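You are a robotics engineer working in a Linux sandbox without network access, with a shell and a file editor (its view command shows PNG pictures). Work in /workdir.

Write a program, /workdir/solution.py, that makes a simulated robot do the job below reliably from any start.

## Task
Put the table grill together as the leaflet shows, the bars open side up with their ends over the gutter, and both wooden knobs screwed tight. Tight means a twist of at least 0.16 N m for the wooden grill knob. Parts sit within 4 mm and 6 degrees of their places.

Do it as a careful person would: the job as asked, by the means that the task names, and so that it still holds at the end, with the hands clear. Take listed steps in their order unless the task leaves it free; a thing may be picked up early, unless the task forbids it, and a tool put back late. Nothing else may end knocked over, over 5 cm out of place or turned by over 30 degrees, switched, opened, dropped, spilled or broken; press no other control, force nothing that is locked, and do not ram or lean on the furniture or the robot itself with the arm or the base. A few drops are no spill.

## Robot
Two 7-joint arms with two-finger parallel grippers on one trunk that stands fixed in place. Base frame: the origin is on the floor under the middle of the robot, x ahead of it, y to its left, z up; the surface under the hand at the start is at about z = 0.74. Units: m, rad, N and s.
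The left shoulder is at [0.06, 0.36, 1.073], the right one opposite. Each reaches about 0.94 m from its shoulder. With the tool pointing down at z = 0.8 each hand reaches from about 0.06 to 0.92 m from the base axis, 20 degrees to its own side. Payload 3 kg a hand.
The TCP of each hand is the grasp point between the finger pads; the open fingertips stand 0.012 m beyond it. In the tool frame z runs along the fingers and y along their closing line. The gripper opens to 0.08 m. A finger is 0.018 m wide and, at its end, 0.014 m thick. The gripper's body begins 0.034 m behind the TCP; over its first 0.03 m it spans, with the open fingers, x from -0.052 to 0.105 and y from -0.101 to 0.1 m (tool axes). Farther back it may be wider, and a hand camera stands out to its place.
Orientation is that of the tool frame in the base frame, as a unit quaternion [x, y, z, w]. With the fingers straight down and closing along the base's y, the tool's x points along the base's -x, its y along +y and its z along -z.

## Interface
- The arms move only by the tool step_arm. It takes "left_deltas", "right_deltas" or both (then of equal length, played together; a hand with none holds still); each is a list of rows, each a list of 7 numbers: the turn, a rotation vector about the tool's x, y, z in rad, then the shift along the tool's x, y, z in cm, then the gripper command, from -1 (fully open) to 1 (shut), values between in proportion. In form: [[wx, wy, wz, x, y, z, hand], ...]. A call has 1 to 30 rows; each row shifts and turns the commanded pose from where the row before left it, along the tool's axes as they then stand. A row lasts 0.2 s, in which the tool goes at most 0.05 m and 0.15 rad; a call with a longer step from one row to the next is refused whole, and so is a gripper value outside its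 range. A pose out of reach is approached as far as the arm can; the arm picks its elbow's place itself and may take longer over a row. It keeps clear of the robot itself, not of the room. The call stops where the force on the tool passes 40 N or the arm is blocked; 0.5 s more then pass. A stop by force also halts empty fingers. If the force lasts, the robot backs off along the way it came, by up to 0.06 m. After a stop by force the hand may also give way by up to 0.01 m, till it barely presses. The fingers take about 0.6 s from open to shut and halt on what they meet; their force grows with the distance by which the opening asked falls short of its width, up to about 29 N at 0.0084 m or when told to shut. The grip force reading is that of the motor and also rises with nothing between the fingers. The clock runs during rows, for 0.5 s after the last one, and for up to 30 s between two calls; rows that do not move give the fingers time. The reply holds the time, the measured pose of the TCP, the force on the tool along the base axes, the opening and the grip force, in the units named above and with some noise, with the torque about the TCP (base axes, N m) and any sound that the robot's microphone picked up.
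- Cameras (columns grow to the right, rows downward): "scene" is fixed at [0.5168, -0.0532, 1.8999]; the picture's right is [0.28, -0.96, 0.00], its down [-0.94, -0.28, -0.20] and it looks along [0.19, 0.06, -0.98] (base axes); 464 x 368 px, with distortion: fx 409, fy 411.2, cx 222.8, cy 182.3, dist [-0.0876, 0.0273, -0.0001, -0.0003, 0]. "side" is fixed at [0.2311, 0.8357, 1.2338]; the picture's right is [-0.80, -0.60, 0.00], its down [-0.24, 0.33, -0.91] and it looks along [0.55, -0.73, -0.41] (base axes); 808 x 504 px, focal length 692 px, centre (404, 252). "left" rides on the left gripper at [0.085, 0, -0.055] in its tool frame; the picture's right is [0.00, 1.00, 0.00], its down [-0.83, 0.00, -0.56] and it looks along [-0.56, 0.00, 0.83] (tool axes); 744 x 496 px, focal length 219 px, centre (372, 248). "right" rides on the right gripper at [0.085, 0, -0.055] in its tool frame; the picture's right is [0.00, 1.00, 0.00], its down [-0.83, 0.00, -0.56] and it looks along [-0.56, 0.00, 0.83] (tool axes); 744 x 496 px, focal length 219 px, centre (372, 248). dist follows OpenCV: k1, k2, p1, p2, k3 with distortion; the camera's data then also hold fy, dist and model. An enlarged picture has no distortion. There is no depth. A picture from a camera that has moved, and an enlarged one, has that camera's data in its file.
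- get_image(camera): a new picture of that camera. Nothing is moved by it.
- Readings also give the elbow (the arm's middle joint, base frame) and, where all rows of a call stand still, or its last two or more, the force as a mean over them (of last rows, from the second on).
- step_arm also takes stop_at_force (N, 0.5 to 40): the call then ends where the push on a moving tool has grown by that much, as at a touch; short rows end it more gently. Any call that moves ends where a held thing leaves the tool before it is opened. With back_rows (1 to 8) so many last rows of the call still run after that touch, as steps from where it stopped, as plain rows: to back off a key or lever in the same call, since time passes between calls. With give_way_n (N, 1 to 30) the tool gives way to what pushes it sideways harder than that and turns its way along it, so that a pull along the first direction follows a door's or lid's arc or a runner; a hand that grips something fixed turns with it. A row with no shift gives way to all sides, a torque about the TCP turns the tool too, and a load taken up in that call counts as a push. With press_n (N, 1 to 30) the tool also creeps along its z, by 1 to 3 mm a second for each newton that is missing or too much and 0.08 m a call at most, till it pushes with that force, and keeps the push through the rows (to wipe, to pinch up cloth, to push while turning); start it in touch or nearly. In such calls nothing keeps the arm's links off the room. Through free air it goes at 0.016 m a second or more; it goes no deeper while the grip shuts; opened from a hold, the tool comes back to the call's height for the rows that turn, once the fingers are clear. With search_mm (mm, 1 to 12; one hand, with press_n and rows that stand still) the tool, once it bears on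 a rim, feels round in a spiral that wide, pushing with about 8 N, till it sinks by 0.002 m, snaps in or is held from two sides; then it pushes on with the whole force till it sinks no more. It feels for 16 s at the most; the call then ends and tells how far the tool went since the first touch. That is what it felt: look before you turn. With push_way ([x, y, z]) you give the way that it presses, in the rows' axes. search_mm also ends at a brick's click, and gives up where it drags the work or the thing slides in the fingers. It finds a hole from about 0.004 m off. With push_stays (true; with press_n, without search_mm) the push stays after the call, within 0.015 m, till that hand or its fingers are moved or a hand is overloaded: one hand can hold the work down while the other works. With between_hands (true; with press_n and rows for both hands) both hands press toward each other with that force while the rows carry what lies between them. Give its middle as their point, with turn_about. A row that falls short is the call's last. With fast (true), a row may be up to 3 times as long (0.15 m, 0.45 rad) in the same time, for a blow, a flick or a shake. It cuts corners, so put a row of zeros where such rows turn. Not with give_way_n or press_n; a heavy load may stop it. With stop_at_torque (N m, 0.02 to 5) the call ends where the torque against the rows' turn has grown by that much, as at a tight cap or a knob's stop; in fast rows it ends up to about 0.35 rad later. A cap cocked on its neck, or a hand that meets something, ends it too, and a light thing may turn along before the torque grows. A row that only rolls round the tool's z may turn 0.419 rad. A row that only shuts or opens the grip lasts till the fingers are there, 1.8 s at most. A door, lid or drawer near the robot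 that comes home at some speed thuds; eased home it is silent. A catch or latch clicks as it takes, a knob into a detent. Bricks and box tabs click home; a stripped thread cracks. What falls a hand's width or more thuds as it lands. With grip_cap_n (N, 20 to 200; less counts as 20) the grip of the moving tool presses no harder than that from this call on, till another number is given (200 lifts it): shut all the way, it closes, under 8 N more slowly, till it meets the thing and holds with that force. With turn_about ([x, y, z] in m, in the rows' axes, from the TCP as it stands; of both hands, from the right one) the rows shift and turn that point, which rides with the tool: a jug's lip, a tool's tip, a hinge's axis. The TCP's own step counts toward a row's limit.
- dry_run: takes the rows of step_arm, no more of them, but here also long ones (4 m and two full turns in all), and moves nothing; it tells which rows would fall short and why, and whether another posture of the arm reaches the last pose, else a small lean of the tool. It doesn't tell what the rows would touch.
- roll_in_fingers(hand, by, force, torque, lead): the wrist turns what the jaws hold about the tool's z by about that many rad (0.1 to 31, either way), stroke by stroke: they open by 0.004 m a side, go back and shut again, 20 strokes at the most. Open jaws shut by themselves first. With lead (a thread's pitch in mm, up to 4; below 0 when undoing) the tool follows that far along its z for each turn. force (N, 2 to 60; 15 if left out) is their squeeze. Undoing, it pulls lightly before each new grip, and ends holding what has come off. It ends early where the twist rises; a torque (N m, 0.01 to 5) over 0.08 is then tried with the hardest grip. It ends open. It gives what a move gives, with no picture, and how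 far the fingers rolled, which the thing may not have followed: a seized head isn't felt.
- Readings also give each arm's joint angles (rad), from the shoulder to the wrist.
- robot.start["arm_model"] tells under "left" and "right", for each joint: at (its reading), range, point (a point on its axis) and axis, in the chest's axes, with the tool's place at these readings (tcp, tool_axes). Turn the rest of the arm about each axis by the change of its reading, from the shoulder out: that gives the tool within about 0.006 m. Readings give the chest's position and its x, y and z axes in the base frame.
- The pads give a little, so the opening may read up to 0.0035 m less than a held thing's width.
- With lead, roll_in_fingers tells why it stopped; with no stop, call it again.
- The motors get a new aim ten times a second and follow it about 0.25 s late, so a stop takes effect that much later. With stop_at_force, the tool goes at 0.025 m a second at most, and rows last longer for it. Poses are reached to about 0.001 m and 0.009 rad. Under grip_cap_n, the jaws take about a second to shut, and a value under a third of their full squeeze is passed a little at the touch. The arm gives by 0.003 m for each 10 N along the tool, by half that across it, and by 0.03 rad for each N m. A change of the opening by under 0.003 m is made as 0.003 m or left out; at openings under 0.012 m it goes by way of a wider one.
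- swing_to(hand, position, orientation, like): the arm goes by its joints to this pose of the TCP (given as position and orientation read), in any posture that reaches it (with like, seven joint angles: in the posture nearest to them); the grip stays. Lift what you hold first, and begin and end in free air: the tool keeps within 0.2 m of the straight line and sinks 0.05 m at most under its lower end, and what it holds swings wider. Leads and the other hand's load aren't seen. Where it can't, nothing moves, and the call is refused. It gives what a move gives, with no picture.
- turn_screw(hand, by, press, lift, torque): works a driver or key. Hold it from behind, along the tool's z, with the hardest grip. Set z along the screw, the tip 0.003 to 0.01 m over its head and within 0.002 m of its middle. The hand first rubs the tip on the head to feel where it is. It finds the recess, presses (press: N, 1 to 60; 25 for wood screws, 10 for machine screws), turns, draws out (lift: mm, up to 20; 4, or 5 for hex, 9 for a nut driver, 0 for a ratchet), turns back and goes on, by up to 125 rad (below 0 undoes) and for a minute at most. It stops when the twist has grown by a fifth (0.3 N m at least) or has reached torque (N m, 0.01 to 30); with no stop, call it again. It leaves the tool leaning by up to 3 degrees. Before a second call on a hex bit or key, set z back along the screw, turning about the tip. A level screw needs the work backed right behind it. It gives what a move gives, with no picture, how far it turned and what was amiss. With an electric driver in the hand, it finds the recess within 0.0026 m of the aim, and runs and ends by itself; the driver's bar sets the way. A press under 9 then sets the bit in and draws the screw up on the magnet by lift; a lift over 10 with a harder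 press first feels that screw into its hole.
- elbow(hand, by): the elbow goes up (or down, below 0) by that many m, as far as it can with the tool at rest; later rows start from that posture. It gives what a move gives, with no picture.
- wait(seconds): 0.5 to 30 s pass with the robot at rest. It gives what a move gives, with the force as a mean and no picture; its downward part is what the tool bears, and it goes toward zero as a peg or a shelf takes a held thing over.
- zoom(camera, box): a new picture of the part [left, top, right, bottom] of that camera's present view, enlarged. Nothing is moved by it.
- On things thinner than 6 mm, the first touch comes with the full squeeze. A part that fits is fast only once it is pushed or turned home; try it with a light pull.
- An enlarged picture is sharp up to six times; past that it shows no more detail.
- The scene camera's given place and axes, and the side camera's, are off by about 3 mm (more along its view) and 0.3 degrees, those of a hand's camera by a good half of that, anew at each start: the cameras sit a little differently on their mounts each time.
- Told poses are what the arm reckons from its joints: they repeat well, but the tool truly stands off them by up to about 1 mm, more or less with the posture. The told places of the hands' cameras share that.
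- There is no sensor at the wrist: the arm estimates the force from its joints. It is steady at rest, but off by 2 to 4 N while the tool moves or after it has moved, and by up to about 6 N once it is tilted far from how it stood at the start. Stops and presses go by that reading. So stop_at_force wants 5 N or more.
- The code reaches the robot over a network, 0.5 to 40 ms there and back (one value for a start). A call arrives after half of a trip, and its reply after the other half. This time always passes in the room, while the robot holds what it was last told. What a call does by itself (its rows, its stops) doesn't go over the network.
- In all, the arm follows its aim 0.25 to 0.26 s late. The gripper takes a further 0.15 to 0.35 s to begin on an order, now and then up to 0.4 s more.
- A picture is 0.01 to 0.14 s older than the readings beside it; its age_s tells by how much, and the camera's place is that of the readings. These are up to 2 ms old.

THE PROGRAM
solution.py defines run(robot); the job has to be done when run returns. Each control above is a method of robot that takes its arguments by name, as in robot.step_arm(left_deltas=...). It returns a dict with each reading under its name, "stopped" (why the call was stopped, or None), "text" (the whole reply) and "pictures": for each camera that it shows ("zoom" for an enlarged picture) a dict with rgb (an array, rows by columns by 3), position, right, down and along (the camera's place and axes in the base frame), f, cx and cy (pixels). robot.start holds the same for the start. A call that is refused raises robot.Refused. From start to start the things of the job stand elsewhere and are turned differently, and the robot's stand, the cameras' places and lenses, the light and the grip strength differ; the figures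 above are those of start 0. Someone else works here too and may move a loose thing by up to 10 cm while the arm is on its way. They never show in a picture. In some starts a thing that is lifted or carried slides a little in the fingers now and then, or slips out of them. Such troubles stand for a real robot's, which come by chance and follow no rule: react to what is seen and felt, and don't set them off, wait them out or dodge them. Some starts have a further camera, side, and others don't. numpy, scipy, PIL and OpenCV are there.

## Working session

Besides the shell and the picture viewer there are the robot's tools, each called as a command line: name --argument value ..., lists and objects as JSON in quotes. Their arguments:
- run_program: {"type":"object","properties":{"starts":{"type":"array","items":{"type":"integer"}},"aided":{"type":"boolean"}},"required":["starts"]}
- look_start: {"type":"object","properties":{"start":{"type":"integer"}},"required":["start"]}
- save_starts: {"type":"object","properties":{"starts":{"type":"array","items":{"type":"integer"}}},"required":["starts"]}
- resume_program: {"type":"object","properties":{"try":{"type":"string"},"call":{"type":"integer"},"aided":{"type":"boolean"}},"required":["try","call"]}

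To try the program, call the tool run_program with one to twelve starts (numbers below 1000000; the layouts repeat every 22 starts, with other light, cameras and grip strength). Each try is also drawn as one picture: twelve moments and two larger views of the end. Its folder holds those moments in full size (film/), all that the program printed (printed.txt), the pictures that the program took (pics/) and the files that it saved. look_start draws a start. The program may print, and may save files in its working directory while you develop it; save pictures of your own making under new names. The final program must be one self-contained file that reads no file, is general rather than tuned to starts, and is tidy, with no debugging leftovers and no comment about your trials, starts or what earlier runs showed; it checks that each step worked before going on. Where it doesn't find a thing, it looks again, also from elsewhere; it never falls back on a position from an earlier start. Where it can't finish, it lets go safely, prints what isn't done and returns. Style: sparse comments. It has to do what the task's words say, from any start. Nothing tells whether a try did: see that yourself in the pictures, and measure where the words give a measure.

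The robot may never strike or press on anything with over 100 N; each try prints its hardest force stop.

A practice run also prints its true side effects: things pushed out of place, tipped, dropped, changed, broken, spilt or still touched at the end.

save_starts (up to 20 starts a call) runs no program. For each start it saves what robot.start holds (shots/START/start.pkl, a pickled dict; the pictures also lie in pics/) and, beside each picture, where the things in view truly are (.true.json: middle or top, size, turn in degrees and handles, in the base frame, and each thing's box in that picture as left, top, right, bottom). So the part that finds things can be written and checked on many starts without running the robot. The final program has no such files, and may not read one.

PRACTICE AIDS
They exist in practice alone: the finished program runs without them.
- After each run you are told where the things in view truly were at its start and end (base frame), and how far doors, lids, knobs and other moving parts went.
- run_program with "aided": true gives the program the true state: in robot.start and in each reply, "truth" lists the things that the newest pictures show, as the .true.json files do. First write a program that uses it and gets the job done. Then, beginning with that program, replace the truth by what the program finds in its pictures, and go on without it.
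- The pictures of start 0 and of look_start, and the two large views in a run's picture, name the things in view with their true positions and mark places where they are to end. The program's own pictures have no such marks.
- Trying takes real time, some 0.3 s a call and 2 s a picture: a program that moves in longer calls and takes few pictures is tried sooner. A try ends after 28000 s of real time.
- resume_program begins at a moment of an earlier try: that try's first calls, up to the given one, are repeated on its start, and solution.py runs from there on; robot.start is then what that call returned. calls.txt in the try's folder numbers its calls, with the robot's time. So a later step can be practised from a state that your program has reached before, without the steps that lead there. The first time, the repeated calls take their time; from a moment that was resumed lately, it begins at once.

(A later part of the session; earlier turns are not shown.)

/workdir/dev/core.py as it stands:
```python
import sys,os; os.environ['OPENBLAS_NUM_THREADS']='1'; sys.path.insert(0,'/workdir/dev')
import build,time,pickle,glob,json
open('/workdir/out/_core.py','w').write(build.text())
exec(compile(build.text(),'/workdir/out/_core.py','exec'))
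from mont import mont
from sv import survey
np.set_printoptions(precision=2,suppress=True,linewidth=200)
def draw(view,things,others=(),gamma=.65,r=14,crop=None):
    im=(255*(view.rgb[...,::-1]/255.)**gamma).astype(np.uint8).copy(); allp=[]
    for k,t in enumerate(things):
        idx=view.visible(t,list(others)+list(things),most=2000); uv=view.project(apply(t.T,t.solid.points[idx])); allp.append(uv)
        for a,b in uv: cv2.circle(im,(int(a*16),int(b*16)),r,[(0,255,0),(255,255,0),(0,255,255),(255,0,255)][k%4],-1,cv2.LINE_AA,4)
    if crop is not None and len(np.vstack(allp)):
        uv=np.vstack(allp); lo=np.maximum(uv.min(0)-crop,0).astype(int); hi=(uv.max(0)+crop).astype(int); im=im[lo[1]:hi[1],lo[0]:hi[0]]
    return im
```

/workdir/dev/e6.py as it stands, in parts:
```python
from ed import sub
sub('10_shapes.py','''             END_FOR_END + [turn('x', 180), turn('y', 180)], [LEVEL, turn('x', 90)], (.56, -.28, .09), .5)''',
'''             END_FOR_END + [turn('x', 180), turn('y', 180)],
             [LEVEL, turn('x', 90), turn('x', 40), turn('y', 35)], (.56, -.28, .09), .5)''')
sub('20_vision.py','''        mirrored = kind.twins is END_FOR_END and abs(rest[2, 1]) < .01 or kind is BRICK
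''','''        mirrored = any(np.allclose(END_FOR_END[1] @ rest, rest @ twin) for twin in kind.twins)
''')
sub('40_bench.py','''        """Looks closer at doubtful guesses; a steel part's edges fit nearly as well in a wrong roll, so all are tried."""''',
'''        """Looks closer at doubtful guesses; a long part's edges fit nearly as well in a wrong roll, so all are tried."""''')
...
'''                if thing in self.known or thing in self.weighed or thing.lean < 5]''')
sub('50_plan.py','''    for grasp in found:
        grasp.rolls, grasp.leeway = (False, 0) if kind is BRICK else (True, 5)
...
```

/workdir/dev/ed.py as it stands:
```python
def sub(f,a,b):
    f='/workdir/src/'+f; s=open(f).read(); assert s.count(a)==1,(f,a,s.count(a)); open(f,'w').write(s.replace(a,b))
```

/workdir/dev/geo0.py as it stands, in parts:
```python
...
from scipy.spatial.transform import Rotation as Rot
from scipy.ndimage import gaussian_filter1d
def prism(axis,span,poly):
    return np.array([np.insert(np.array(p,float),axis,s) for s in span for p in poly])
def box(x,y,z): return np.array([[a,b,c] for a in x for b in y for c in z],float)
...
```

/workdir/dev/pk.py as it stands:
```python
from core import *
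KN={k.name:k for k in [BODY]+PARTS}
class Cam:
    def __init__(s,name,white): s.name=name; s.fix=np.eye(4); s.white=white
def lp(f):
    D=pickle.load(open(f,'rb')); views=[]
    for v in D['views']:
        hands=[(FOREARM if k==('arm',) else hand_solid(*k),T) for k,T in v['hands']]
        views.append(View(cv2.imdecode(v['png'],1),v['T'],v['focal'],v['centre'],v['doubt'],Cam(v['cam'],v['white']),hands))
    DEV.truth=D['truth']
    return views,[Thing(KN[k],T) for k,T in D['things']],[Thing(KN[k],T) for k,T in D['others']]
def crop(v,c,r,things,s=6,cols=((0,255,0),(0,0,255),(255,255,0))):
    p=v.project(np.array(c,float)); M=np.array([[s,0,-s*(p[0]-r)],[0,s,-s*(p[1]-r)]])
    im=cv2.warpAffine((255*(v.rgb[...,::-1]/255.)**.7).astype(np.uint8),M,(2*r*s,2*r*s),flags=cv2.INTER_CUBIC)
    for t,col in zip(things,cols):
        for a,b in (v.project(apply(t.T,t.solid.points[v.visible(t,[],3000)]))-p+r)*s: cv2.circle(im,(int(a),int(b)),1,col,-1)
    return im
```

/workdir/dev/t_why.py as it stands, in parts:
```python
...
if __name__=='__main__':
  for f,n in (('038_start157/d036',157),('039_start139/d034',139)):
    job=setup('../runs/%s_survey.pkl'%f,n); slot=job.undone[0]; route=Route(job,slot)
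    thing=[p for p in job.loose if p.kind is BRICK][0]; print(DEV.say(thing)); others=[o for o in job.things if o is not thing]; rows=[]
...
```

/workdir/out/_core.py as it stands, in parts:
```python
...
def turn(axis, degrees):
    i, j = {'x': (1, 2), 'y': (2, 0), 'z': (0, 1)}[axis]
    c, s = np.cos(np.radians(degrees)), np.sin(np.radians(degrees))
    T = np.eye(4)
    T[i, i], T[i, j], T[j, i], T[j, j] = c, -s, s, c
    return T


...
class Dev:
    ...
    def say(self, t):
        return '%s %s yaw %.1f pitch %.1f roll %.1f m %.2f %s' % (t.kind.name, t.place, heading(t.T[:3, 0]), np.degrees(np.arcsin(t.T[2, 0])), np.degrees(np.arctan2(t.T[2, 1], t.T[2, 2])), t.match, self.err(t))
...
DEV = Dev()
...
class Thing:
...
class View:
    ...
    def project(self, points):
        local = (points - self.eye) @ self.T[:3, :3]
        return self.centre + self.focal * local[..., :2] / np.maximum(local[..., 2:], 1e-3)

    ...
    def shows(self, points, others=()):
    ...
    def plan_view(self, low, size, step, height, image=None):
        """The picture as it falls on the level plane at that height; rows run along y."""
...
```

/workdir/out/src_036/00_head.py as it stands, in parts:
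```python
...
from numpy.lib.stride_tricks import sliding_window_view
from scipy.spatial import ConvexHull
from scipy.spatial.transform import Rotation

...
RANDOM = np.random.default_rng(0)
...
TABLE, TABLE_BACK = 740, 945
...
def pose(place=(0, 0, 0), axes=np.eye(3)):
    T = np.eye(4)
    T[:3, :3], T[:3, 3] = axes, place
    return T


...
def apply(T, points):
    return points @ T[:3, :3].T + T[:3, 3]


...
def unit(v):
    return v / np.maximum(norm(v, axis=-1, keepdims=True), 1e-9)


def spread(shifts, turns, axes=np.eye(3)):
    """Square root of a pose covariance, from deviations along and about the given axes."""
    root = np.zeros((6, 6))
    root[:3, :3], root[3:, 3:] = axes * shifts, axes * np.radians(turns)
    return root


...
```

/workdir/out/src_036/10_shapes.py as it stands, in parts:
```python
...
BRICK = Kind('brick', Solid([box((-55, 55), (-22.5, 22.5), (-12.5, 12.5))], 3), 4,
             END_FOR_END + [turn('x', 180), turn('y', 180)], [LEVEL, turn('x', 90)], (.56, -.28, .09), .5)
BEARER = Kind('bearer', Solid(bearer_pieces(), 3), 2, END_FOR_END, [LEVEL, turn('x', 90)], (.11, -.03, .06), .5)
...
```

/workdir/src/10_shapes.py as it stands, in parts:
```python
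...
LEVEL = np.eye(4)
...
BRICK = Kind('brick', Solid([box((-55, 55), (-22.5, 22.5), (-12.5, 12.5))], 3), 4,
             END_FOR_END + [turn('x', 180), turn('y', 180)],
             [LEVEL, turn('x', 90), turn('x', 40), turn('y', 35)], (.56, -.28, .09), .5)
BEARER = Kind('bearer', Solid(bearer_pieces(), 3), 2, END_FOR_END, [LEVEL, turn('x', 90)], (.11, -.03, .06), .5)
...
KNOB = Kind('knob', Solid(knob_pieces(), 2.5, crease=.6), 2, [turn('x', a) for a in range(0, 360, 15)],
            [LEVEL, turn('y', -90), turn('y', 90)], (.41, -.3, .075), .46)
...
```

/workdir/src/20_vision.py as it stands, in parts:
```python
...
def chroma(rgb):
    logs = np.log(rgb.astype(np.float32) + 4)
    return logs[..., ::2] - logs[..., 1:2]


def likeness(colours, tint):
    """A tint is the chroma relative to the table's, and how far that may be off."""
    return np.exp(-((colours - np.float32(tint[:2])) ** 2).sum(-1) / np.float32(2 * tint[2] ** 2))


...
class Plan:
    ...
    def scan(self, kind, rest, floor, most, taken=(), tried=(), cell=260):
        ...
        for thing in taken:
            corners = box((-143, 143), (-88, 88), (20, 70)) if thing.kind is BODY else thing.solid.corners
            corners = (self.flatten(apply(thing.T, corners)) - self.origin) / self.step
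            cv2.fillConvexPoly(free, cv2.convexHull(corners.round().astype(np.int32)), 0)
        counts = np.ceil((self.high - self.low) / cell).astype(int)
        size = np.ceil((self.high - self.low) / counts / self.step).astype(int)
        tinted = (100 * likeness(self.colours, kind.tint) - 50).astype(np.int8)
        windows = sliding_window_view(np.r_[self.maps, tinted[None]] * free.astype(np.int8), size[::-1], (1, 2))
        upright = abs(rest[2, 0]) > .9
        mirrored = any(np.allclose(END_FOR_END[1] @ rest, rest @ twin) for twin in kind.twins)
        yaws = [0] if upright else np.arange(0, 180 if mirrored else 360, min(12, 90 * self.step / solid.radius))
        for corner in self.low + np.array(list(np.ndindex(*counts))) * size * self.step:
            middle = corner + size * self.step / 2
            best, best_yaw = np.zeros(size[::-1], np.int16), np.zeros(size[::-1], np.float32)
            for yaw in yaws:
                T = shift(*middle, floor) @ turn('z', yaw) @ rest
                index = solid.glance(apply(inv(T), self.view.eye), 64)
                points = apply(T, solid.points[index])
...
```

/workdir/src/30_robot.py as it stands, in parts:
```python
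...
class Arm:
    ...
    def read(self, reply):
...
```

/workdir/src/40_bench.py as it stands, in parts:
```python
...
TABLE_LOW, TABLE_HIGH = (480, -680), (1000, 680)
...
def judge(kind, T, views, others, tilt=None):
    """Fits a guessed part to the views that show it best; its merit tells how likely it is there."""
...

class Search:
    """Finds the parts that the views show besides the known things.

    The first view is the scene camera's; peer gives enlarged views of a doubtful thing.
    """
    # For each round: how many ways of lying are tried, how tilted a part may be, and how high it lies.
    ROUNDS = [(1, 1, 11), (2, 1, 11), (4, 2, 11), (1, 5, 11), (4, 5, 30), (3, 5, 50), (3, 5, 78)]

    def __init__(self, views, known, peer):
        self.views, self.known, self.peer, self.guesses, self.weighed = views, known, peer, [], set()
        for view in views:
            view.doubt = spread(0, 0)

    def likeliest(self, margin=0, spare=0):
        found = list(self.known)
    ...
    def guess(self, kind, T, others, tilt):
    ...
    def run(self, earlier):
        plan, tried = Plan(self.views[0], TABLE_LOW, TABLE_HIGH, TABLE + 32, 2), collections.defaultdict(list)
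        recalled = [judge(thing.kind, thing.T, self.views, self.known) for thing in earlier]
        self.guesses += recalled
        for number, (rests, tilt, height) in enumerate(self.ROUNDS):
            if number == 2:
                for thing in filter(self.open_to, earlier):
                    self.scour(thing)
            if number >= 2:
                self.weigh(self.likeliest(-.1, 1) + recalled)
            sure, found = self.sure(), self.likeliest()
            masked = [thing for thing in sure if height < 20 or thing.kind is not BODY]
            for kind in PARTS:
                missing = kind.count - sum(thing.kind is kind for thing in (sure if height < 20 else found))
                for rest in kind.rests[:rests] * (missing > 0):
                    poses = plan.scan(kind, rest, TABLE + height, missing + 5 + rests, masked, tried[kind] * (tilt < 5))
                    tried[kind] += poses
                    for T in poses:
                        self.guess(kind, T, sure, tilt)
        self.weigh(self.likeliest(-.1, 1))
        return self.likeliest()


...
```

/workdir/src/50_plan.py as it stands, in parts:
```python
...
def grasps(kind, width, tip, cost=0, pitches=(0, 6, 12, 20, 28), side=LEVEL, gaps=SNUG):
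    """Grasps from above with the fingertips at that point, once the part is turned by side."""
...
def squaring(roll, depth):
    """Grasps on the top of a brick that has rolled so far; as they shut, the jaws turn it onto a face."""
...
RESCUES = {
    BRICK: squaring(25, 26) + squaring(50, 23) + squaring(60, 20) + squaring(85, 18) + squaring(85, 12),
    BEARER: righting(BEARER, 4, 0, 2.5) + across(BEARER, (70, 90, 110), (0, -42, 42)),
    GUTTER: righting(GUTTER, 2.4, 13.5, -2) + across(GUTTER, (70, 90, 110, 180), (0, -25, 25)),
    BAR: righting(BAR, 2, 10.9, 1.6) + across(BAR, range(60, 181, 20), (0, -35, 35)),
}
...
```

```bash
cd /workdir/dev; cat > e_tmp.py <<'EOF'
from ed import sub
sub('10_shapes.py', "[LEVEL, turn('x', 90), turn('x', 40), turn('y', 35)], (.56", "[LEVEL, turn('x', 90), turn('x', 40), turn('y', 35), turn('y', 90)], (.56")
sub('20_vision.py', "upright = abs(rest[2, 0]) > .9\n", "upright = kind is KNOB and abs(rest[2, 0]) > .9\n")
sub('40_bench.py', "ROUNDS = [(1, 1, 11), (2, 1, 11), (4, 2, 11), (1, 5, 11), (4, 5, 30),", "ROUNDS = [(1, 1, 11), (2, 1, 11), (5, 2, 11), (1, 5, 11), (4, 5, 30),")
sub('40_bench.py', "missing + 5 + rests, masked", "missing + 5 + min(rests, 4), masked")
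sub('50_plan.py', '''    BRICK: squaring(25, 26) + squaring(50, 23) + squaring(60, 20) + squaring(85, 18) + squaring(85, 12),
''', '''    BRICK: squaring(25, 26) + squaring(50, 23) + squaring(60, 20) + squaring(85, 18) + squaring(85, 12)
    + [grasp for yaw, width in ((0, 45), (90, 25))
       for grasp in grasps(BRICK, width, (0, 0, 31), 4, (0, 20), turn('z', yaw) @ turn('y', 90))],
''')
EOF
python3 e_tmp.py; rm e_tmp.py; python3 t_find.py ../runs/045_start139/d148_survey.pkl ../runs/045_start139/d199_survey.pkl -v 2>&1 | grep -v "weighed bar" | cut -c1-260; sed -n 1,25p ../runs/045_start139/log.txt | cut -c1-250; grep -n "plan\|shut\|TROUBLE" ../runs/045_start139/log.txt | cut -c1-250
```

```text
      weighed bearer [ 841.11 -208.21  768.14] yaw 0.1 pitch 0.4 roll -1.3 m 0.38 err[41.11 -2.21  2.14] 0 0.52 -> bearer [ 841.07 -206.49  768.3 ] yaw -0.0 pitch 0.4 roll 7.0 m 0.48 err[41.07 -0.49  2.3 ] 0 0.61
045_start139/d148_survey.pkl 112s bri 3/4 9.00 e2|bea 1/2 0.64 e41|gut 1/1 0.57 e1|bar 6/6 0.52 e3|kno 2/2 0.63 e1 []
      weighed bearer [ 841.23 -208.09  767.97] yaw 0.0 pitch 0.3 roll -0.9 m 0.37 err[41.23 -2.09  1.97] 0 0.50 -> bearer [ 841.16 -206.45  768.24] yaw -0.0 pitch 0.4 roll 6.8 m 0.48 err[41.16 -0.45  2.24] 0 0.60
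      weighed brick [658.86 103.29 797.46] yaw -180.0 pitch 1.1 roll 0.6 m 0.27 err[-3.14 -0.71 25.46] 1 0.42 -> brick [661.22 103.66 772.78] yaw -179.7 pitch -0.2 roll 179.9 m 0.70 err[-0.78 -0.34  0.78] 0 0.85
045_start139/d199_survey.pkl 111s bri 3/4 9.00 e2|bea 1/2 0.63 e41|gut 1/1 0.57 e1|bar 6/6 0.51 e2|kno 2/2 0.62 e1 []
[3 363s]    swung left (0.33 0.32) [ -42.6  -51.6   19.3  171.    51.9   61.4 -101.3]
[5 364s] pads left 0.64 [-0.9 -1.7 -0.8]
[7 369s]    swung right (0.45 0.31) [ -43.   -51.3   19.4  170.7   51.9   62.  -101.7]
[9 370s] pads right 0.66 [ 2.7 -0.6  1.2]
[9 370s] resumed 3
[19 374s]    swung left (0.26 0.17) [ 3.5 35.3 -0.8 73.   1.  83.6  2.7]
[23 379s]    swung right (0.66 0.12) [ 2.2 35.1 -0.5 73.3  0.7 83.6  1.7]
[32 385s] survey body [661.9  10.2 740.7] yaw 89.9 pitch 0.0 roll 0.0 m 0.00 err[-0.6  0.2  0.7] 0
[32 385s]   review brick [660.9 -85.2 773.4] yaw 179.9 pitch -0.2 roll 0.6 m 0.62 err[-2.1 -0.2  1.4] 0 (1.29 0.59) 0.62
[32 385s]   review brick [660.8 103.6 773.2] yaw -179.8 pitch -0.1 roll -0.3 m 0.68 err[-1.2 -0.4  1.2] 0 (1.62 0.44) 0.67
[32 385s]   review brick [660.9 -20.9 773. ] yaw 179.8 pitch -0.2 roll 0.6 m 0.68 err[-2.1  0.1  1. ] 0 (1.11 0.64) 0.68
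[34 385s]   weighed bar [833.9 338.7 767.7] yaw 178.9 pitch 0.4 roll 1.4 m 0.39 err[-0.1 -0.3  1.7] 0 0.54 -> bar [833.8 339.4 766.4] yaw 178.8 pitch -0.0 roll -0.6 m 0.38 err[-0.2  0.4  0.4] 0 0.53
[36 385s]   weighed bar [836.7 453.5 765.1] yaw 179.0 pitch 0.4 roll 1.3 m 0.39 err[-0.3  0.5 -0.9] 0 0.54 -> bar [836.9 454.  763.8] yaw 178.9 pitch 0.1 roll 0.1 m 0.45 err[-0.1  1.  -2.2] 0 0.60
[38 385s]   weighed bar [836.  415.8 764.6] yaw 179.0 pitch 0.5 roll 0.3 m 0.38 err[ 0.   0.8 -1.4] 1 0.53 -> bar [835.8 415.6 765.1] yaw 178.9 pitch 0.2 roll 0.0 m 0.47 err[-0.2  0.6 -0.9] 0 0.62
[40 385s]   weighed bar [842.  466.7 749.1] yaw -1.3 pitch 0.3 roll 60.6 m 0.28 err[  5.   13.7 -16.9] 0 0.42 -> bar [842.4 464.8 759.5] yaw -0.8 pitch -0.6 roll -45.5 m 0.24 err[ 5.4 11.8 -6.5] 1 0.33
[42 385s]   weighed brick [ 707.  -162.4  796.4] yaw -10.6 pitch -44.3 roll -7.9 m 0.54 err[-1.  -0.4  0.4] 45 0.69 -> brick [ 706.9 -162.7  795.1] yaw -10.8 pitch -44.0 roll -8.0 m 0.51 err[-1.1 -0.7 -0.9] 44 0.66
[44 385s]   weighed bar [833.9 338.7 767.5] yaw 178.9 pitch 0.5 roll 1.5 m 0.39 err[-0.1 -0.3  1.5] 0 0.54 -> bar [833.9 339.4 766.2] yaw 178.8 pitch -0.0 roll -0.1 m 0.39 err[-0.1  0.4  0.2] 0 0.54
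[44 385s]   parts (4 2 1 6 2)
[44 385s] == fill brick [31.5  0.  32.5]
[44 385s] shove inf 19.35 (right [  -0.9   -0.5   -0.    -0.5    0.9    0.     0.     0.    -1.   706.9 -162.7  839.1] [ 63.8 -12.2   0. ])
[45 473s]    swung left (0.44 0.26) [ -42.8  -51.4   19.4  170.7   51.7   61.9 -101.3]
[49 482s]    ! step_arm stopped in row 20 (right hand): the force on the tool changed by as much as was asked | 
[50 487s]   shoved [ 63.8 -12.2   0. ] [-1.4 -3.5  0.8]
[53 493s]    swung right (0.35 0.40) [ -43.   -51.3   19.3  170.7   52.    61.9 -101.6]
[64 498s]    swung left (0.64 0.17) [ 3.8 34.4 -0.7 74.6  1.2 83.1  2.8]
35:[83 510s] plan 16.37 right [ 706.9 -162.5  796.2] [42.1  3.3  7.1] [-0.3 -0.4 -0.9]
40:[93 573s]   shut 50.70 27.60 [ 0.3 -4.3  3.8]
42:[96 576s] !!!!!!!! TROUBLE stopped in row 5 (right hand): the held thing left the tool; the commanded pose is now the measured one
64:[148 601s] !!!!!!!! TROUBLE no brick is in sight
85:[199 756s] !!!!!!!! TROUBLE no brick is in sight
108:[254 910s] !!!!!!!! TROUBLE no brick is in sight
```

```bash
cd /workdir/dev; cat > t.py <<'EOF'
from pk import *
V,T,O=lp('../runs/045_start139/d199_survey.pkl')
print([t for t in DEV.truth if 'brick' in t['name']])
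ims=[]
for v in V:
    p=v.project(np.array([698,-190,795.])); print(p,v.size)
    if (p>0).all() and (p<v.size).all(): ims.append(crop(v,[698,-190,795],100,[],s=3))
cv2.imwrite('m.png',np.hstack(ims))
EOF
python3 t.py
```

```text
[{'name': 'fire brick', 'centre': [0.663, -0.085, 0.772], 'size': [0.045, 0.11, 0.025], 'yaw': -90.0, 'tilt': 0, 'foot_top_z': [0.76, 0.785]}, {'name': 'fire brick', 'centre': [0.698, -0.19, 0.795], 'size': [0.045, 0.11, 0.025], 'yaw': -72.0, 'tilt': 67, 'foot_top_z': [0.742, 0.848]}, {'name': 'fire brick', 'centre': [0.662, 0.104, 0.772], 'size': [0.045, 0.11, 0.025], 'yaw': -90.0, 'tilt': 0, 'foot_top_z': [0.76, 0.785]}, {'name': 'fire brick', 'centre': [0.663, -0.021, 0.772], 'size': [0.045, 0.11, 0.025], 'yaw': -90.0, 'tilt': 0, 'foot_top_z': [0.76, 0.785]}]
[449.5  275.28] [1323  888]
[-315.26  243.48] [744 496]
[566.05 244.25] [744 496]
[-22.54 261.99] [744 496]
[420.6  261.26] [744 496]
```

View /workdir/dev/m.png

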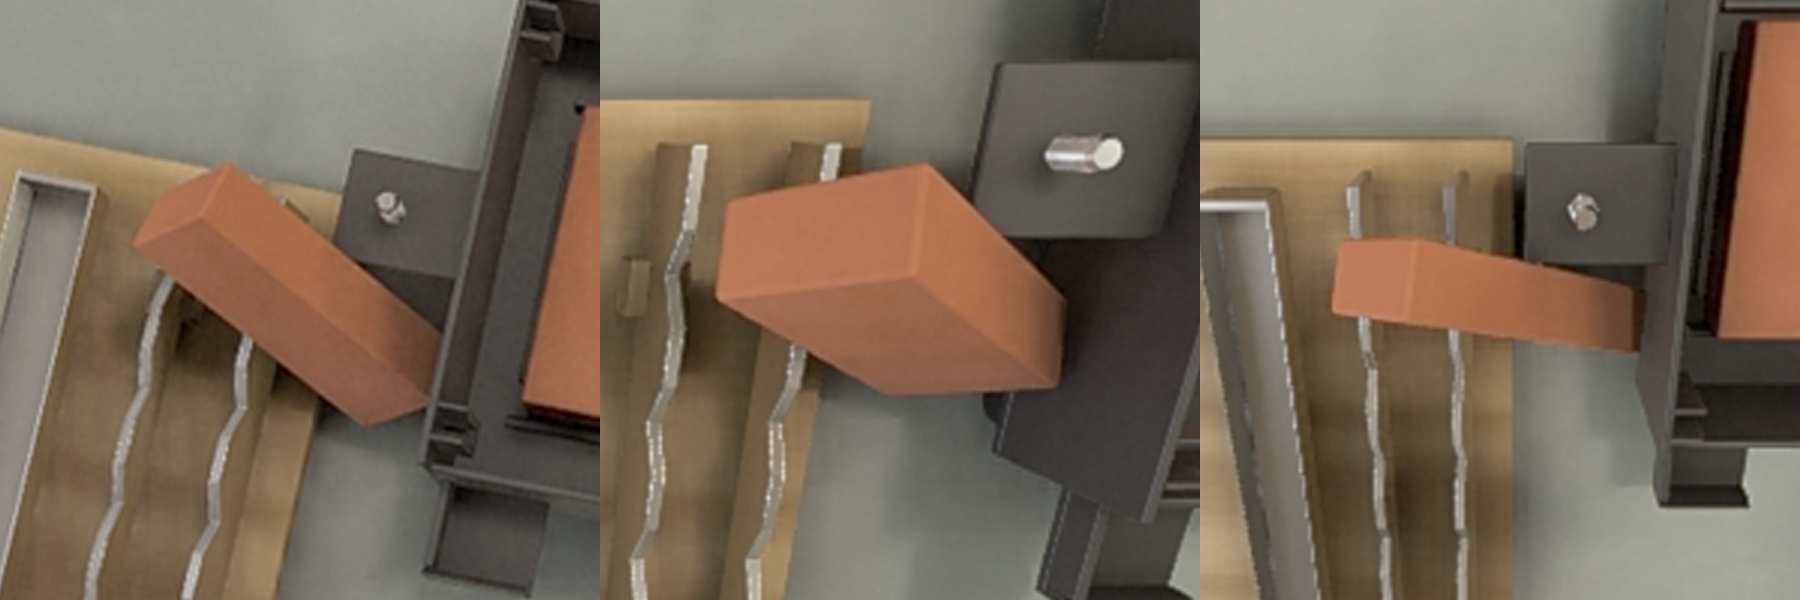

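```bash
cd /workdir/dev; cat > e_tmp.py <<'EOF'
from ed import sub
sub('10_shapes.py', "[LEVEL, turn('x', 90), turn('x', 40), turn('y', 35), turn('y', 90)], (.56", "[LEVEL, turn('x', 90)], (.56")
sub('20_vision.py', "upright = kind is KNOB and abs(rest[2, 0]) > .9\n", "upright = abs(rest[2, 0]) > .9\n")
sub('40_bench.py', "ROUNDS = [(1, 1, 11), (2, 1, 11), (5, 2, 11), (1, 5, 11), (4, 5, 30),", "ROUNDS = [(1, 1, 11), (2, 1, 11), (4, 2, 11), (1, 5, 11), (4, 5, 30),")
sub('40_bench.py', "missing + 5 + min(rests, 4), masked", "missing + 5 + rests, masked")
EOF
python3 e_tmp.py; rm e_tmp.py
cat > t.py <<'EOF'
from pk import *
for f in ('045_start139/d199','044_start139/d034','038_start157/d036'):
    V,T,O=lp('../runs/%s_survey.pkl'%f); ims=[]
    for v in V:
        c=chroma(cv2.blur(v.rgb,(3,3)))-v.camera.white
        m=likeness(c,(.62,-.28,.14))
        im=np.vstack([v.rgb[...,::-1],np.repeat((255*m).astype(np.uint8)[...,None],3,2)])
        ims.append(cv2.resize(im,None,fx=600/im.shape[0],fy=600/im.shape[0],interpolation=cv2.INTER_AREA))
        if f[:3]=='045':
            for pt in ([698,-190,795],[662,104,785],[663,-85,785]):
                p=v.project(np.array(pt,float)).astype(int)
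                if (p>12).all() and (p<v.size-12).all(): print(v.camera.name,pt,c[p[1],p[0]],c[p[1]+8,p[0]],c[p[1]-8,p[0]],v.rgb[p[1],p[0]])
    cv2.imwrite('m%s.png'%f[:3],np.hstack(ims))
cv2.imwrite('m.png',np.vstack([cv2.imread('m%s.png'%k)[:,:2200] for k in ('045','038')]))
EOF
python3 t.py
```

```text
scene [698, -190, 795] [ 0.61 -0.31] [ 0.58 -0.25] [ 0.62 -0.38] [118  61  38]
scene [662, 104, 785] [ 0.59 -0.31] [ 0.58 -0.3 ] [ 0.58 -0.35] [158  88  55]
scene [663, -85, 785] [ 0.59 -0.35] [ 0.62 -0.3 ] [ 0.61 -0.34] [145  79  47]
left [662, 104, 785] [ 0.61 -0.33] [ 0.61 -0.32] [ 0.61 -0.35] [166  88  54]
right [698, -190, 795] [ 0.6  -0.26] [ 0.6  -0.28] [ 0.6  -0.27] [127  70  45]
right [663, -85, 785] [ 0.63 -0.35] [ 0.62 -0.33] [ 0.64 -0.34] [145  78  47]
left [662, 104, 785] [ 0.62 -0.3 ] [ 0.62 -0.31] [ 0.63 -0.34] [128  67  42]
left [663, -85, 785] [ 0.63 -0.34] [ 0.63 -0.33] [ 0.64 -0.34] [158  82  51]
right [698, -190, 795] [ 0.64 -0.4 ] [ 0.66 -0.39] [ 0.64 -0.41] [144  76  43]
right [662, 104, 785] [ 0.6  -0.31] [ 0.6 -0.3] [ 0.61 -0.32] [131  71  43]
right [663, -85, 785] [ 0.62 -0.33] [ 0.61 -0.33] [ 0.63 -0.34] [158  84  51]Traceback (most recent call last):
  File "/workdir/dev/t.py", line 14, in <module>
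    cv2.imwrite('m.png',np.vstack([cv2.imread('m%s.png'%k)[:,:2200] for k in ('045','038')]))
                        ~~~~~~~~~^^^^^^^^^^^^^^^^^^^^^^^^^^^^^^^^^^^^^^^^^^^^^^^^^^^^^^^^^^^
    return _nx.concatenate(arrs, 0, dtype=dtype, casting=casting)
           ~~~~~~~~~~~~~~~^^^^^^^^^^^^^^^^^^^^^^^^^^^^^^^^^^^^^^^
ValueError: all the input array dimensions except for the concatenation axis must match exactly, but along dimension 1, the array at index 0 has size 2200 and the array at index 1 has size 2103
```

View /workdir/dev/m.png

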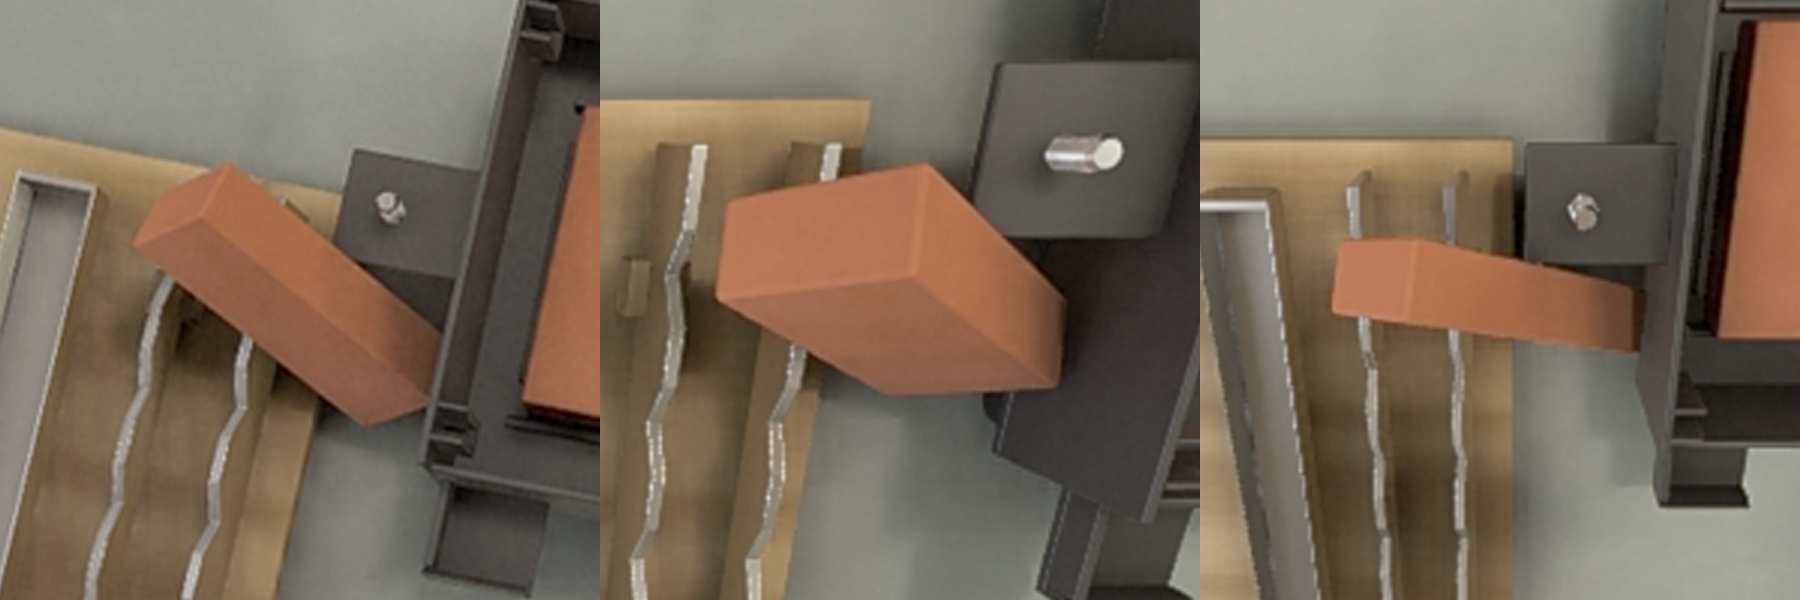

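View /workdir/dev/m045.png

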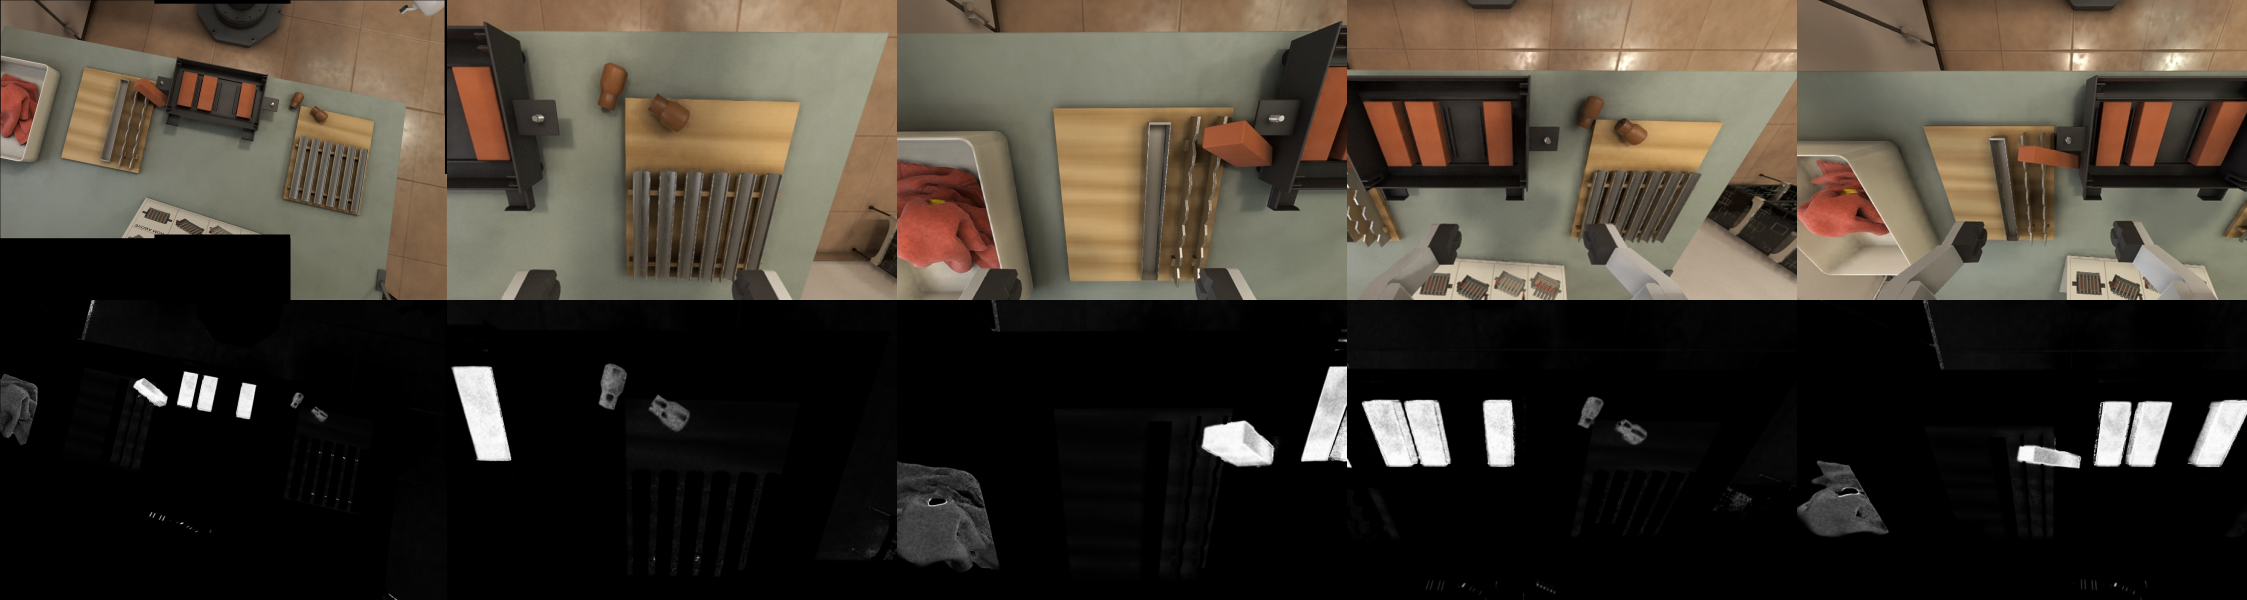

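```bash
cd /workdir/dev; cat > e_tmp.py <<'EOF'
from ed import sub
sub('40_bench.py', '''class Search:
''', '''def tumbled_brick(views, others, step=4):
    """The pose, however tilted, in which a brick best fills the space that has its colour in all the views."""
    low, shape = np.array([540, -600, TABLE]), np.array([110, 300, 32])
    space = np.ones(shape, np.float32)
    for view in views:
        share = likeness(chroma(cv2.blur(view.rgb, (3, 3))) - view.camera.white, (*BRICK.tint[:2], .15))
        for thing in others:
            if thing.kind is BRICK:
                known = cv2.convexHull(view.project(apply(thing.T, 1.1 * thing.solid.corners)).astype(np.int32))
                share[cv2.fillConvexPoly(np.zeros(share.shape, np.uint8), known, 1) > 0] *= .5
        cells = np.argwhere(space > .1)
        seen = view.shows(low + step * cells, others) if view is not views[0] else slice(None)
        pixels = np.clip(view.project(low + step * cells[seen]).round().astype(int), 0, view.size - 1)
        cells = tuple(cells[seen].T)
        space[cells] = np.minimum(space[cells], share[pixels[:, 1], pixels[:, 0]])
    space = gaussian_filter(np.pad(space[1:-1, 1:-1, 1:-1], 1), .7)
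    middle = low + step * np.array(np.unravel_index(gaussian_filter(space, 3, mode='constant').argmax(), shape))
    places, turns = middle + RANDOM.normal(size=(6000, 3)) * 10, Rotation.random(6000, RANDOM)
    for width in 6 * .75 ** np.arange(9):
        points = .95 * BRICK.solid.spots[:150] @ turns.as_matrix().transpose(0, 2, 1) + places[:, None]
        cells = np.clip(((points - low) / step).round().astype(int), 0, shape - 1)
        best = np.repeat(np.argsort(-space[tuple(cells.T)].mean(0))[:60], 25)
        jitter = RANDOM.normal(size=(len(best), 6)) * width * (np.arange(len(best)) % 25 > 0)[:, None]
        places, turns = places[best] + jitter[:, :3], Rotation.from_rotvec(jitter[:, 3:] / 30) * turns[best]
    return pose(places[0], turns[0].as_matrix())


class Search:
''')
sub('40_bench.py', '''            if number == 2:
                for thing in filter''', '''            if number == 2:
                if sum(thing.kind is BRICK for thing in self.sure()) < BRICK.count:
                    self.guess(BRICK, tumbled_brick(self.views, self.sure()), self.sure(), 5)
                for thing in filter''')
sub('00_head.py', "from scipy.spatial import ConvexHull\n", "from scipy.ndimage import gaussian_filter\nfrom scipy.spatial import ConvexHull\n")
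EOF
python3 e_tmp.py; rm e_tmp.py
cat > t.py <<'EOF'
from pk import *
for f in ('045_start139/d148','045_start139/d199','045_start139/d254','044_start139/d034','044_start139/d073','038_start157/d036'):
    V,T,O=lp('../runs/%s_survey.pkl'%f)
    for v in V: v.doubt=spread(0,0)
    sure=[t for t in T if not (t.kind is BRICK and t.lean>8)]
    for k in range(2):
        t0=time.time(); P=tumbled_brick(V,sure); t1=time.time()-t0
        g=judge(BRICK,P,V,sure,5)
        print(f,'%.1fs'%t1,DEV.say(Thing(BRICK,P)),'\n     ->',DEV.say(g),g.merit,g.lean)
EOF
python3 t.py
```

```text
045_start139/d148 1.9s brick [ 694.86 -194.07  794.16] yaw -113.8 pitch 40.5 roll -70.4 m 0.00 err[-3.14 -4.07 -0.84] 60 
     -> brick [ 697.86 -189.8   795.31] yaw -115.4 pitch 36.1 roll -62.9 m 0.61 err[-0.14  0.2   0.31] 56 0.7543842320960992 68.42766006291707
045_start139/d148 1.8s brick [ 695.97 -192.58  793.3 ] yaw 65.9 pitch -40.0 roll 70.0 m 0.00 err[-2.03 -2.58 -1.7 ] 59 
     -> brick [ 697.86 -189.81  795.31] yaw 64.6 pitch -36.1 roll 62.9 m 0.61 err[-0.14  0.19  0.31] 56 0.7559220345676838 68.42061361282641
045_start139/d199 2.0s brick [ 694.69 -193.54  794.92] yaw 69.8 pitch -37.6 roll 77.0 m 0.00 err[-3.31 -3.54 -0.08] 61 
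     -> brick [ 697.82 -189.71  795.16] yaw 64.6 pitch -36.1 roll 62.8 m 0.60 err[-0.18  0.29  0.16] 56 0.7538528846663134 68.29918731374673
045_start139/d199 1.9s brick [ 694.54 -193.59  794.47] yaw 71.0 pitch -38.2 roll 73.6 m 0.00 err[-3.46 -3.59 -0.53] 62 
     -> brick [ 697.82 -189.71  795.16] yaw 64.6 pitch -36.1 roll 62.7 m 0.60 err[-0.18  0.29  0.16] 56 0.7537560107069279 68.29123732710993
045_start139/d254 1.8s brick [ 696.3  -193.56  794.17] yaw 68.9 pitch -36.3 roll 72.1 m 0.00 err[-1.7  -3.56 -0.83] 59 
     -> brick [ 697.95 -189.87  795.21] yaw 64.5 pitch -36.4 roll 62.7 m 0.62 err[-0.05  0.13  0.21] 56 0.7653952621178782 68.30257631028215
045_start139/d254 1.8s brick [ 696.68 -192.61  792.07] yaw 67.2 pitch -40.0 roll 71.2 m 0.00 err[-1.32 -2.61 -2.93] 60 
     -> brick [ 697.95 -189.88  795.2 ] yaw 64.5 pitch -36.4 roll 62.7 m 0.62 err[-0.05  0.12  0.2 ] 56 0.7675427556579769 68.30255269052685
044_start139/d034 1.9s brick [ 704.24 -163.58  794.89] yaw -1.0 pitch -53.5 roll -69.4 m 0.00 err[-3.76 -1.58 -1.11] 54 
     -> brick [ 701.43 -165.67  799.  ] yaw -6.9 pitch -46.4 roll -72.6 m 0.13 err[-6.57 -3.67  3.  ] 46 0.2830791409812041 78.06818805202634
044_start139/d034 1.8s brick [ 704.99 -163.67  795.35] yaw -0.5 pitch -53.9 roll -82.6 m 0.00 err[-3.01 -1.67 -0.65] 54 
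     -> brick [ 708.07 -163.99  794.64] yaw 8.3 pitch -55.6 roll -72.7 m 0.18 err[ 0.07 -1.99 -1.36] 57 0.32950260522447283 80.31642485504527
044_start139/d073 1.7s brick [ 706.36 -163.46  795.45] yaw -4.3 pitch -54.2 roll -73.2 m 0.00 err[-0.64 -1.46 -0.55] 54 
     -> brick [ 708.67 -165.36  788.7 ] yaw 0.2 pitch -50.7 roll -66.6 m 0.14 err[ 1.67 -3.36 -7.3 ] 51 0.285002036461689 75.43180311672887
044_start139/d073 1.8s brick [ 705.54 -164.71  795.21] yaw 0.9 pitch -53.6 roll -69.2 m 0.00 err[-1.46 -2.71 -0.79] 54 
     -> brick [ 706.44 -166.41  793.  ] yaw 9.2 pitch -55.2 roll -59.4 m 0.13 err[-0.56 -4.41 -3.  ] 57 0.28095480407976536 73.10090951777276
038_start157/d036 1.6s brick [ 796.06 -369.34  774.79] yaw -3.0 pitch -4.2 roll 64.2 m 0.00 err[ 0.06 -0.34 -1.21] 5 
     -> brick [ 797.5  -372.78  780.  ] yaw -1.1 pitch 6.2 roll 65.7 m 0.28 err[ 1.5  -3.78  4.  ] 6 0.42530801483406244 65.89409929577428
038_start157/d036 1.4s brick [ 797.73 -371.38  771.84] yaw -0.9 pitch 3.0 roll -115.0 m 0.00 err[ 1.73 -2.38 -4.16] 3 
     -> brick [ 796.73 -372.75  781.99] yaw -1.1 pitch 8.1 roll -114.5 m 0.26 err[ 0.73 -3.75  5.99] 8 0.41010782989292704 65.80295838761873
```

```bash
cd /workdir/dev; cat > e_tmp.py <<'EOF'
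import re
from ed import sub
s=open('../src/40_bench.py').read()
a=s.index('def tumbled_brick'); b=s.index('class Search:')
s=s[:a]+'''def tumbled_bricks(views, others):
    """Poses, however tilted, in which a brick covers the most of its colour that no known brick accounts for."""
    shares = []
    for view in views:
        share = likeness(chroma(cv2.blur(view.rgb, (3, 3))) - view.camera.white, (*BRICK.tint[:2], .15)) - .3
        for brick in (thing for thing in others if thing.kind is BRICK):
            outline = cv2.convexHull(view.project(apply(brick.T, 1.1 * brick.solid.corners)).astype(np.int32))
            share = np.minimum(share, cv2.fillConvexPoly(np.ones_like(share), outline, 0))
        shares.append(np.pad(share[1:-1, 1:-1], 1))
    size = np.subtract(TABLE_HIGH, TABLE_LOW) // 4
    plan = cv2.GaussianBlur(views[0].plan_view(TABLE_LOW, size, 4, TABLE + 45, shares[0]), (0, 0), 3)
    peaks = np.argwhere((plan == cv2.dilate(plan, np.ones((25, 25)))) & (plan > .15))
    for peak in sorted(peaks, key=lambda peak: -plan[tuple(peak)])[:3]:
        middle = np.r_[TABLE_LOW + 4 * peak[::-1], TABLE + 45]
        places, turns = middle + RANDOM.normal(size=(6000, 3)) * (15, 15, 20), Rotation.random(6000, RANDOM)
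        for width in 6 * .8 ** np.arange(12):
            axes, score = turns.as_matrix().transpose(0, 2, 1), 0
            points, normals = BRICK.solid.spots[:300] @ axes + places[:, None], BRICK.solid.normals[:300] @ axes
            for view, share in zip(views, shares):
                u, v = np.clip(view.project(points).round(), 0, view.size - 1).astype(int).T
                score += (share[v, u] * np.maximum(0, normals @ unit(view.eye - middle)).T).sum(0)
            best = np.repeat(np.argsort(-score)[:60], 20)
            jitter = RANDOM.normal(size=(len(best), 6)) * width * (np.arange(len(best)) % 20 > 0)[:, None]
            places, turns = places[best] + jitter[:, :3], Rotation.from_rotvec(jitter[:, 3:] / 30) * turns[best]
        yield pose(places[0], turns[0].as_matrix())


'''+s[b:]
open('../src/40_bench.py','w').write(s)
sub('40_bench.py', '''                    self.guess(BRICK, tumbled_brick(self.views, self.sure()), self.sure(), 5)
''', '''                    for T in tumbled_bricks(self.views, self.sure()):
                        self.guess(BRICK, T, self.sure(), 5)
''')
sub('00_head.py', "from scipy.ndimage import gaussian_filter\n", "")
EOF
python3 e_tmp.py; rm e_tmp.py
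cat > t.py <<'EOF'
from pk import *
for f in ('045_start139/d148','045_start139/d254','044_start139/d034','044_start139/d073','038_start157/d036'):
    V,T,O=lp('../runs/%s_survey.pkl'%f)
    for v in V: v.doubt=spread(0,0)
    sure=[t for t in T if not (t.kind is BRICK and t.lean>8)]
    for k in range(2):
      t0=time.time()
      for P in tumbled_bricks(V,sure):
        t1=time.time()-t0
        g=judge(BRICK,P,V,sure,5)
        print(f,'%.1fs'%t1,DEV.say(Thing(BRICK,P)),'\n     ->',DEV.say(g),g.merit,g.lean)
EOF
python3 t.py
```

```text
045_start139/d148 1.5s brick [ 699.11 -186.96  790.91] yaw -117.8 pitch 28.8 roll -54.7 m 0.00 err[ 1.11  3.04 -4.09] 51 
     -> brick [ 697.86 -189.81  795.32] yaw -115.4 pitch 36.1 roll -62.9 m 0.61 err[-0.14  0.19  0.32] 56 0.7544420199281988 68.41240945411175
045_start139/d148 1.5s brick [ 697.67 -189.47  793.37] yaw -115.3 pitch 28.7 roll -55.6 m 0.00 err[-0.33  0.53 -1.63] 53 
     -> brick [ 697.86 -189.8   795.32] yaw -115.4 pitch 36.1 roll -62.9 m 0.61 err[-0.14  0.2   0.32] 56 0.7547099053780545 68.40415471701094
045_start139/d254 1.3s brick [ 697.24 -191.55  793.08] yaw -115.1 pitch 32.0 roll -55.7 m 0.00 err[-0.76 -1.55 -1.92] 55 
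     -> brick [ 697.96 -189.88  795.2 ] yaw -115.5 pitch 36.4 roll -62.7 m 0.62 err[-0.04  0.12  0.2 ] 56 0.7652441080255444 68.29425027028604
045_start139/d254 1.5s brick [ 697.6  -190.84  793.28] yaw -117.8 pitch 33.8 roll -54.0 m 0.00 err[-0.4  -0.84 -1.72] 53 
     -> brick [ 697.95 -189.87  795.2 ] yaw -115.5 pitch 36.4 roll -62.7 m 0.62 err[-0.05  0.13  0.2 ] 56 0.765297961830893 68.29993541484738
044_start139/d034 1.4s brick [ 703.77 -161.39  801.71] yaw -13.2 pitch -26.5 roll -22.8 m 0.00 err[-4.23  0.61  5.71] 28 
     -> brick [ 707.06 -162.26  796.42] yaw -10.6 pitch -44.3 roll -8.0 m 0.54 err[-0.94 -0.26  0.42] 45 0.68949201340813 44.86984610866947
044_start139/d034 1.5s brick [ 709.27 -163.89  794.7 ] yaw 165.1 pitch 35.8 roll -33.8 m 0.00 err[ 1.27 -1.89 -1.3 ] 37 
     -> brick [ 706.06 -162.51  798.22] yaw 167.1 pitch 41.4 roll -40.1 m 0.16 err[-1.94 -0.51  2.22] 42 0.2599323741344457 55.00046402197215
044_start139/d073 1.5s brick [ 705.   -160.74  795.5 ] yaw -17.7 pitch -22.8 roll -25.0 m 0.00 err[-2.    1.26 -0.5 ] 26 
     -> brick [ 706.88 -162.65  796.42] yaw -10.5 pitch -43.6 roll -6.9 m 0.54 err[-0.12 -0.65  0.42] 44 0.6930909578157295 44.056669001089084
044_start139/d073 1.5s brick [ 703.27 -162.39  800.85] yaw -13.2 pitch -26.2 roll -23.9 m 0.00 err[-3.73 -0.39  4.85] 27 
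     -> brick [ 706.87 -162.65  796.47] yaw -10.5 pitch -43.6 roll -6.9 m 0.54 err[-0.13 -0.65  0.47] 44 0.6923755103465129 44.07556072443159
038_start157/d036 1.4s brick [ 798.52 -370.22  780.23] yaw 179.0 pitch -4.7 roll -24.4 m 0.00 err[ 2.52 -1.22  4.23] 5 
     -> brick [ 797.86 -368.18  777.47] yaw 179.2 pitch -7.0 roll -19.3 m 0.30 err[1.86 0.82 1.47] 7 0.4547755580868803 20.499148632378226
038_start157/d036 3.7s brick [650.85 246.27 786.17] yaw -35.0 pitch -84.5 roll 5.3 m 0.00 err[  1.85 183.27  14.17] 86 
     -> brick [642.52 237.78 803.55] yaw -67.5 pitch -79.6 roll -26.0 m 0.12 err[ -6.48 174.78  31.55] 86 0.1313708069505855 80.61756377501906
038_start157/d036 1.4s brick [ 798.58 -369.76  780.52] yaw 179.6 pitch -5.4 roll -23.8 m 0.00 err[ 2.58 -0.76  4.52] 5 
     -> brick [ 797.85 -368.33  776.77] yaw 179.4 pitch -7.6 roll -18.7 m 0.29 err[1.85 0.67 0.77] 8 0.4417812861353839 20.092723742681148
038_start157/d036 2.9s brick [651.49 245.52 786.43] yaw -32.4 pitch -82.6 roll 9.8 m 0.00 err[  2.49 182.52  14.43] 84 
     -> brick [642.63 236.79 799.13] yaw -62.0 pitch -80.1 roll -20.6 m 0.15 err[ -6.37 173.79  27.13] 85 0.15868632648446443 80.75990220475404
```

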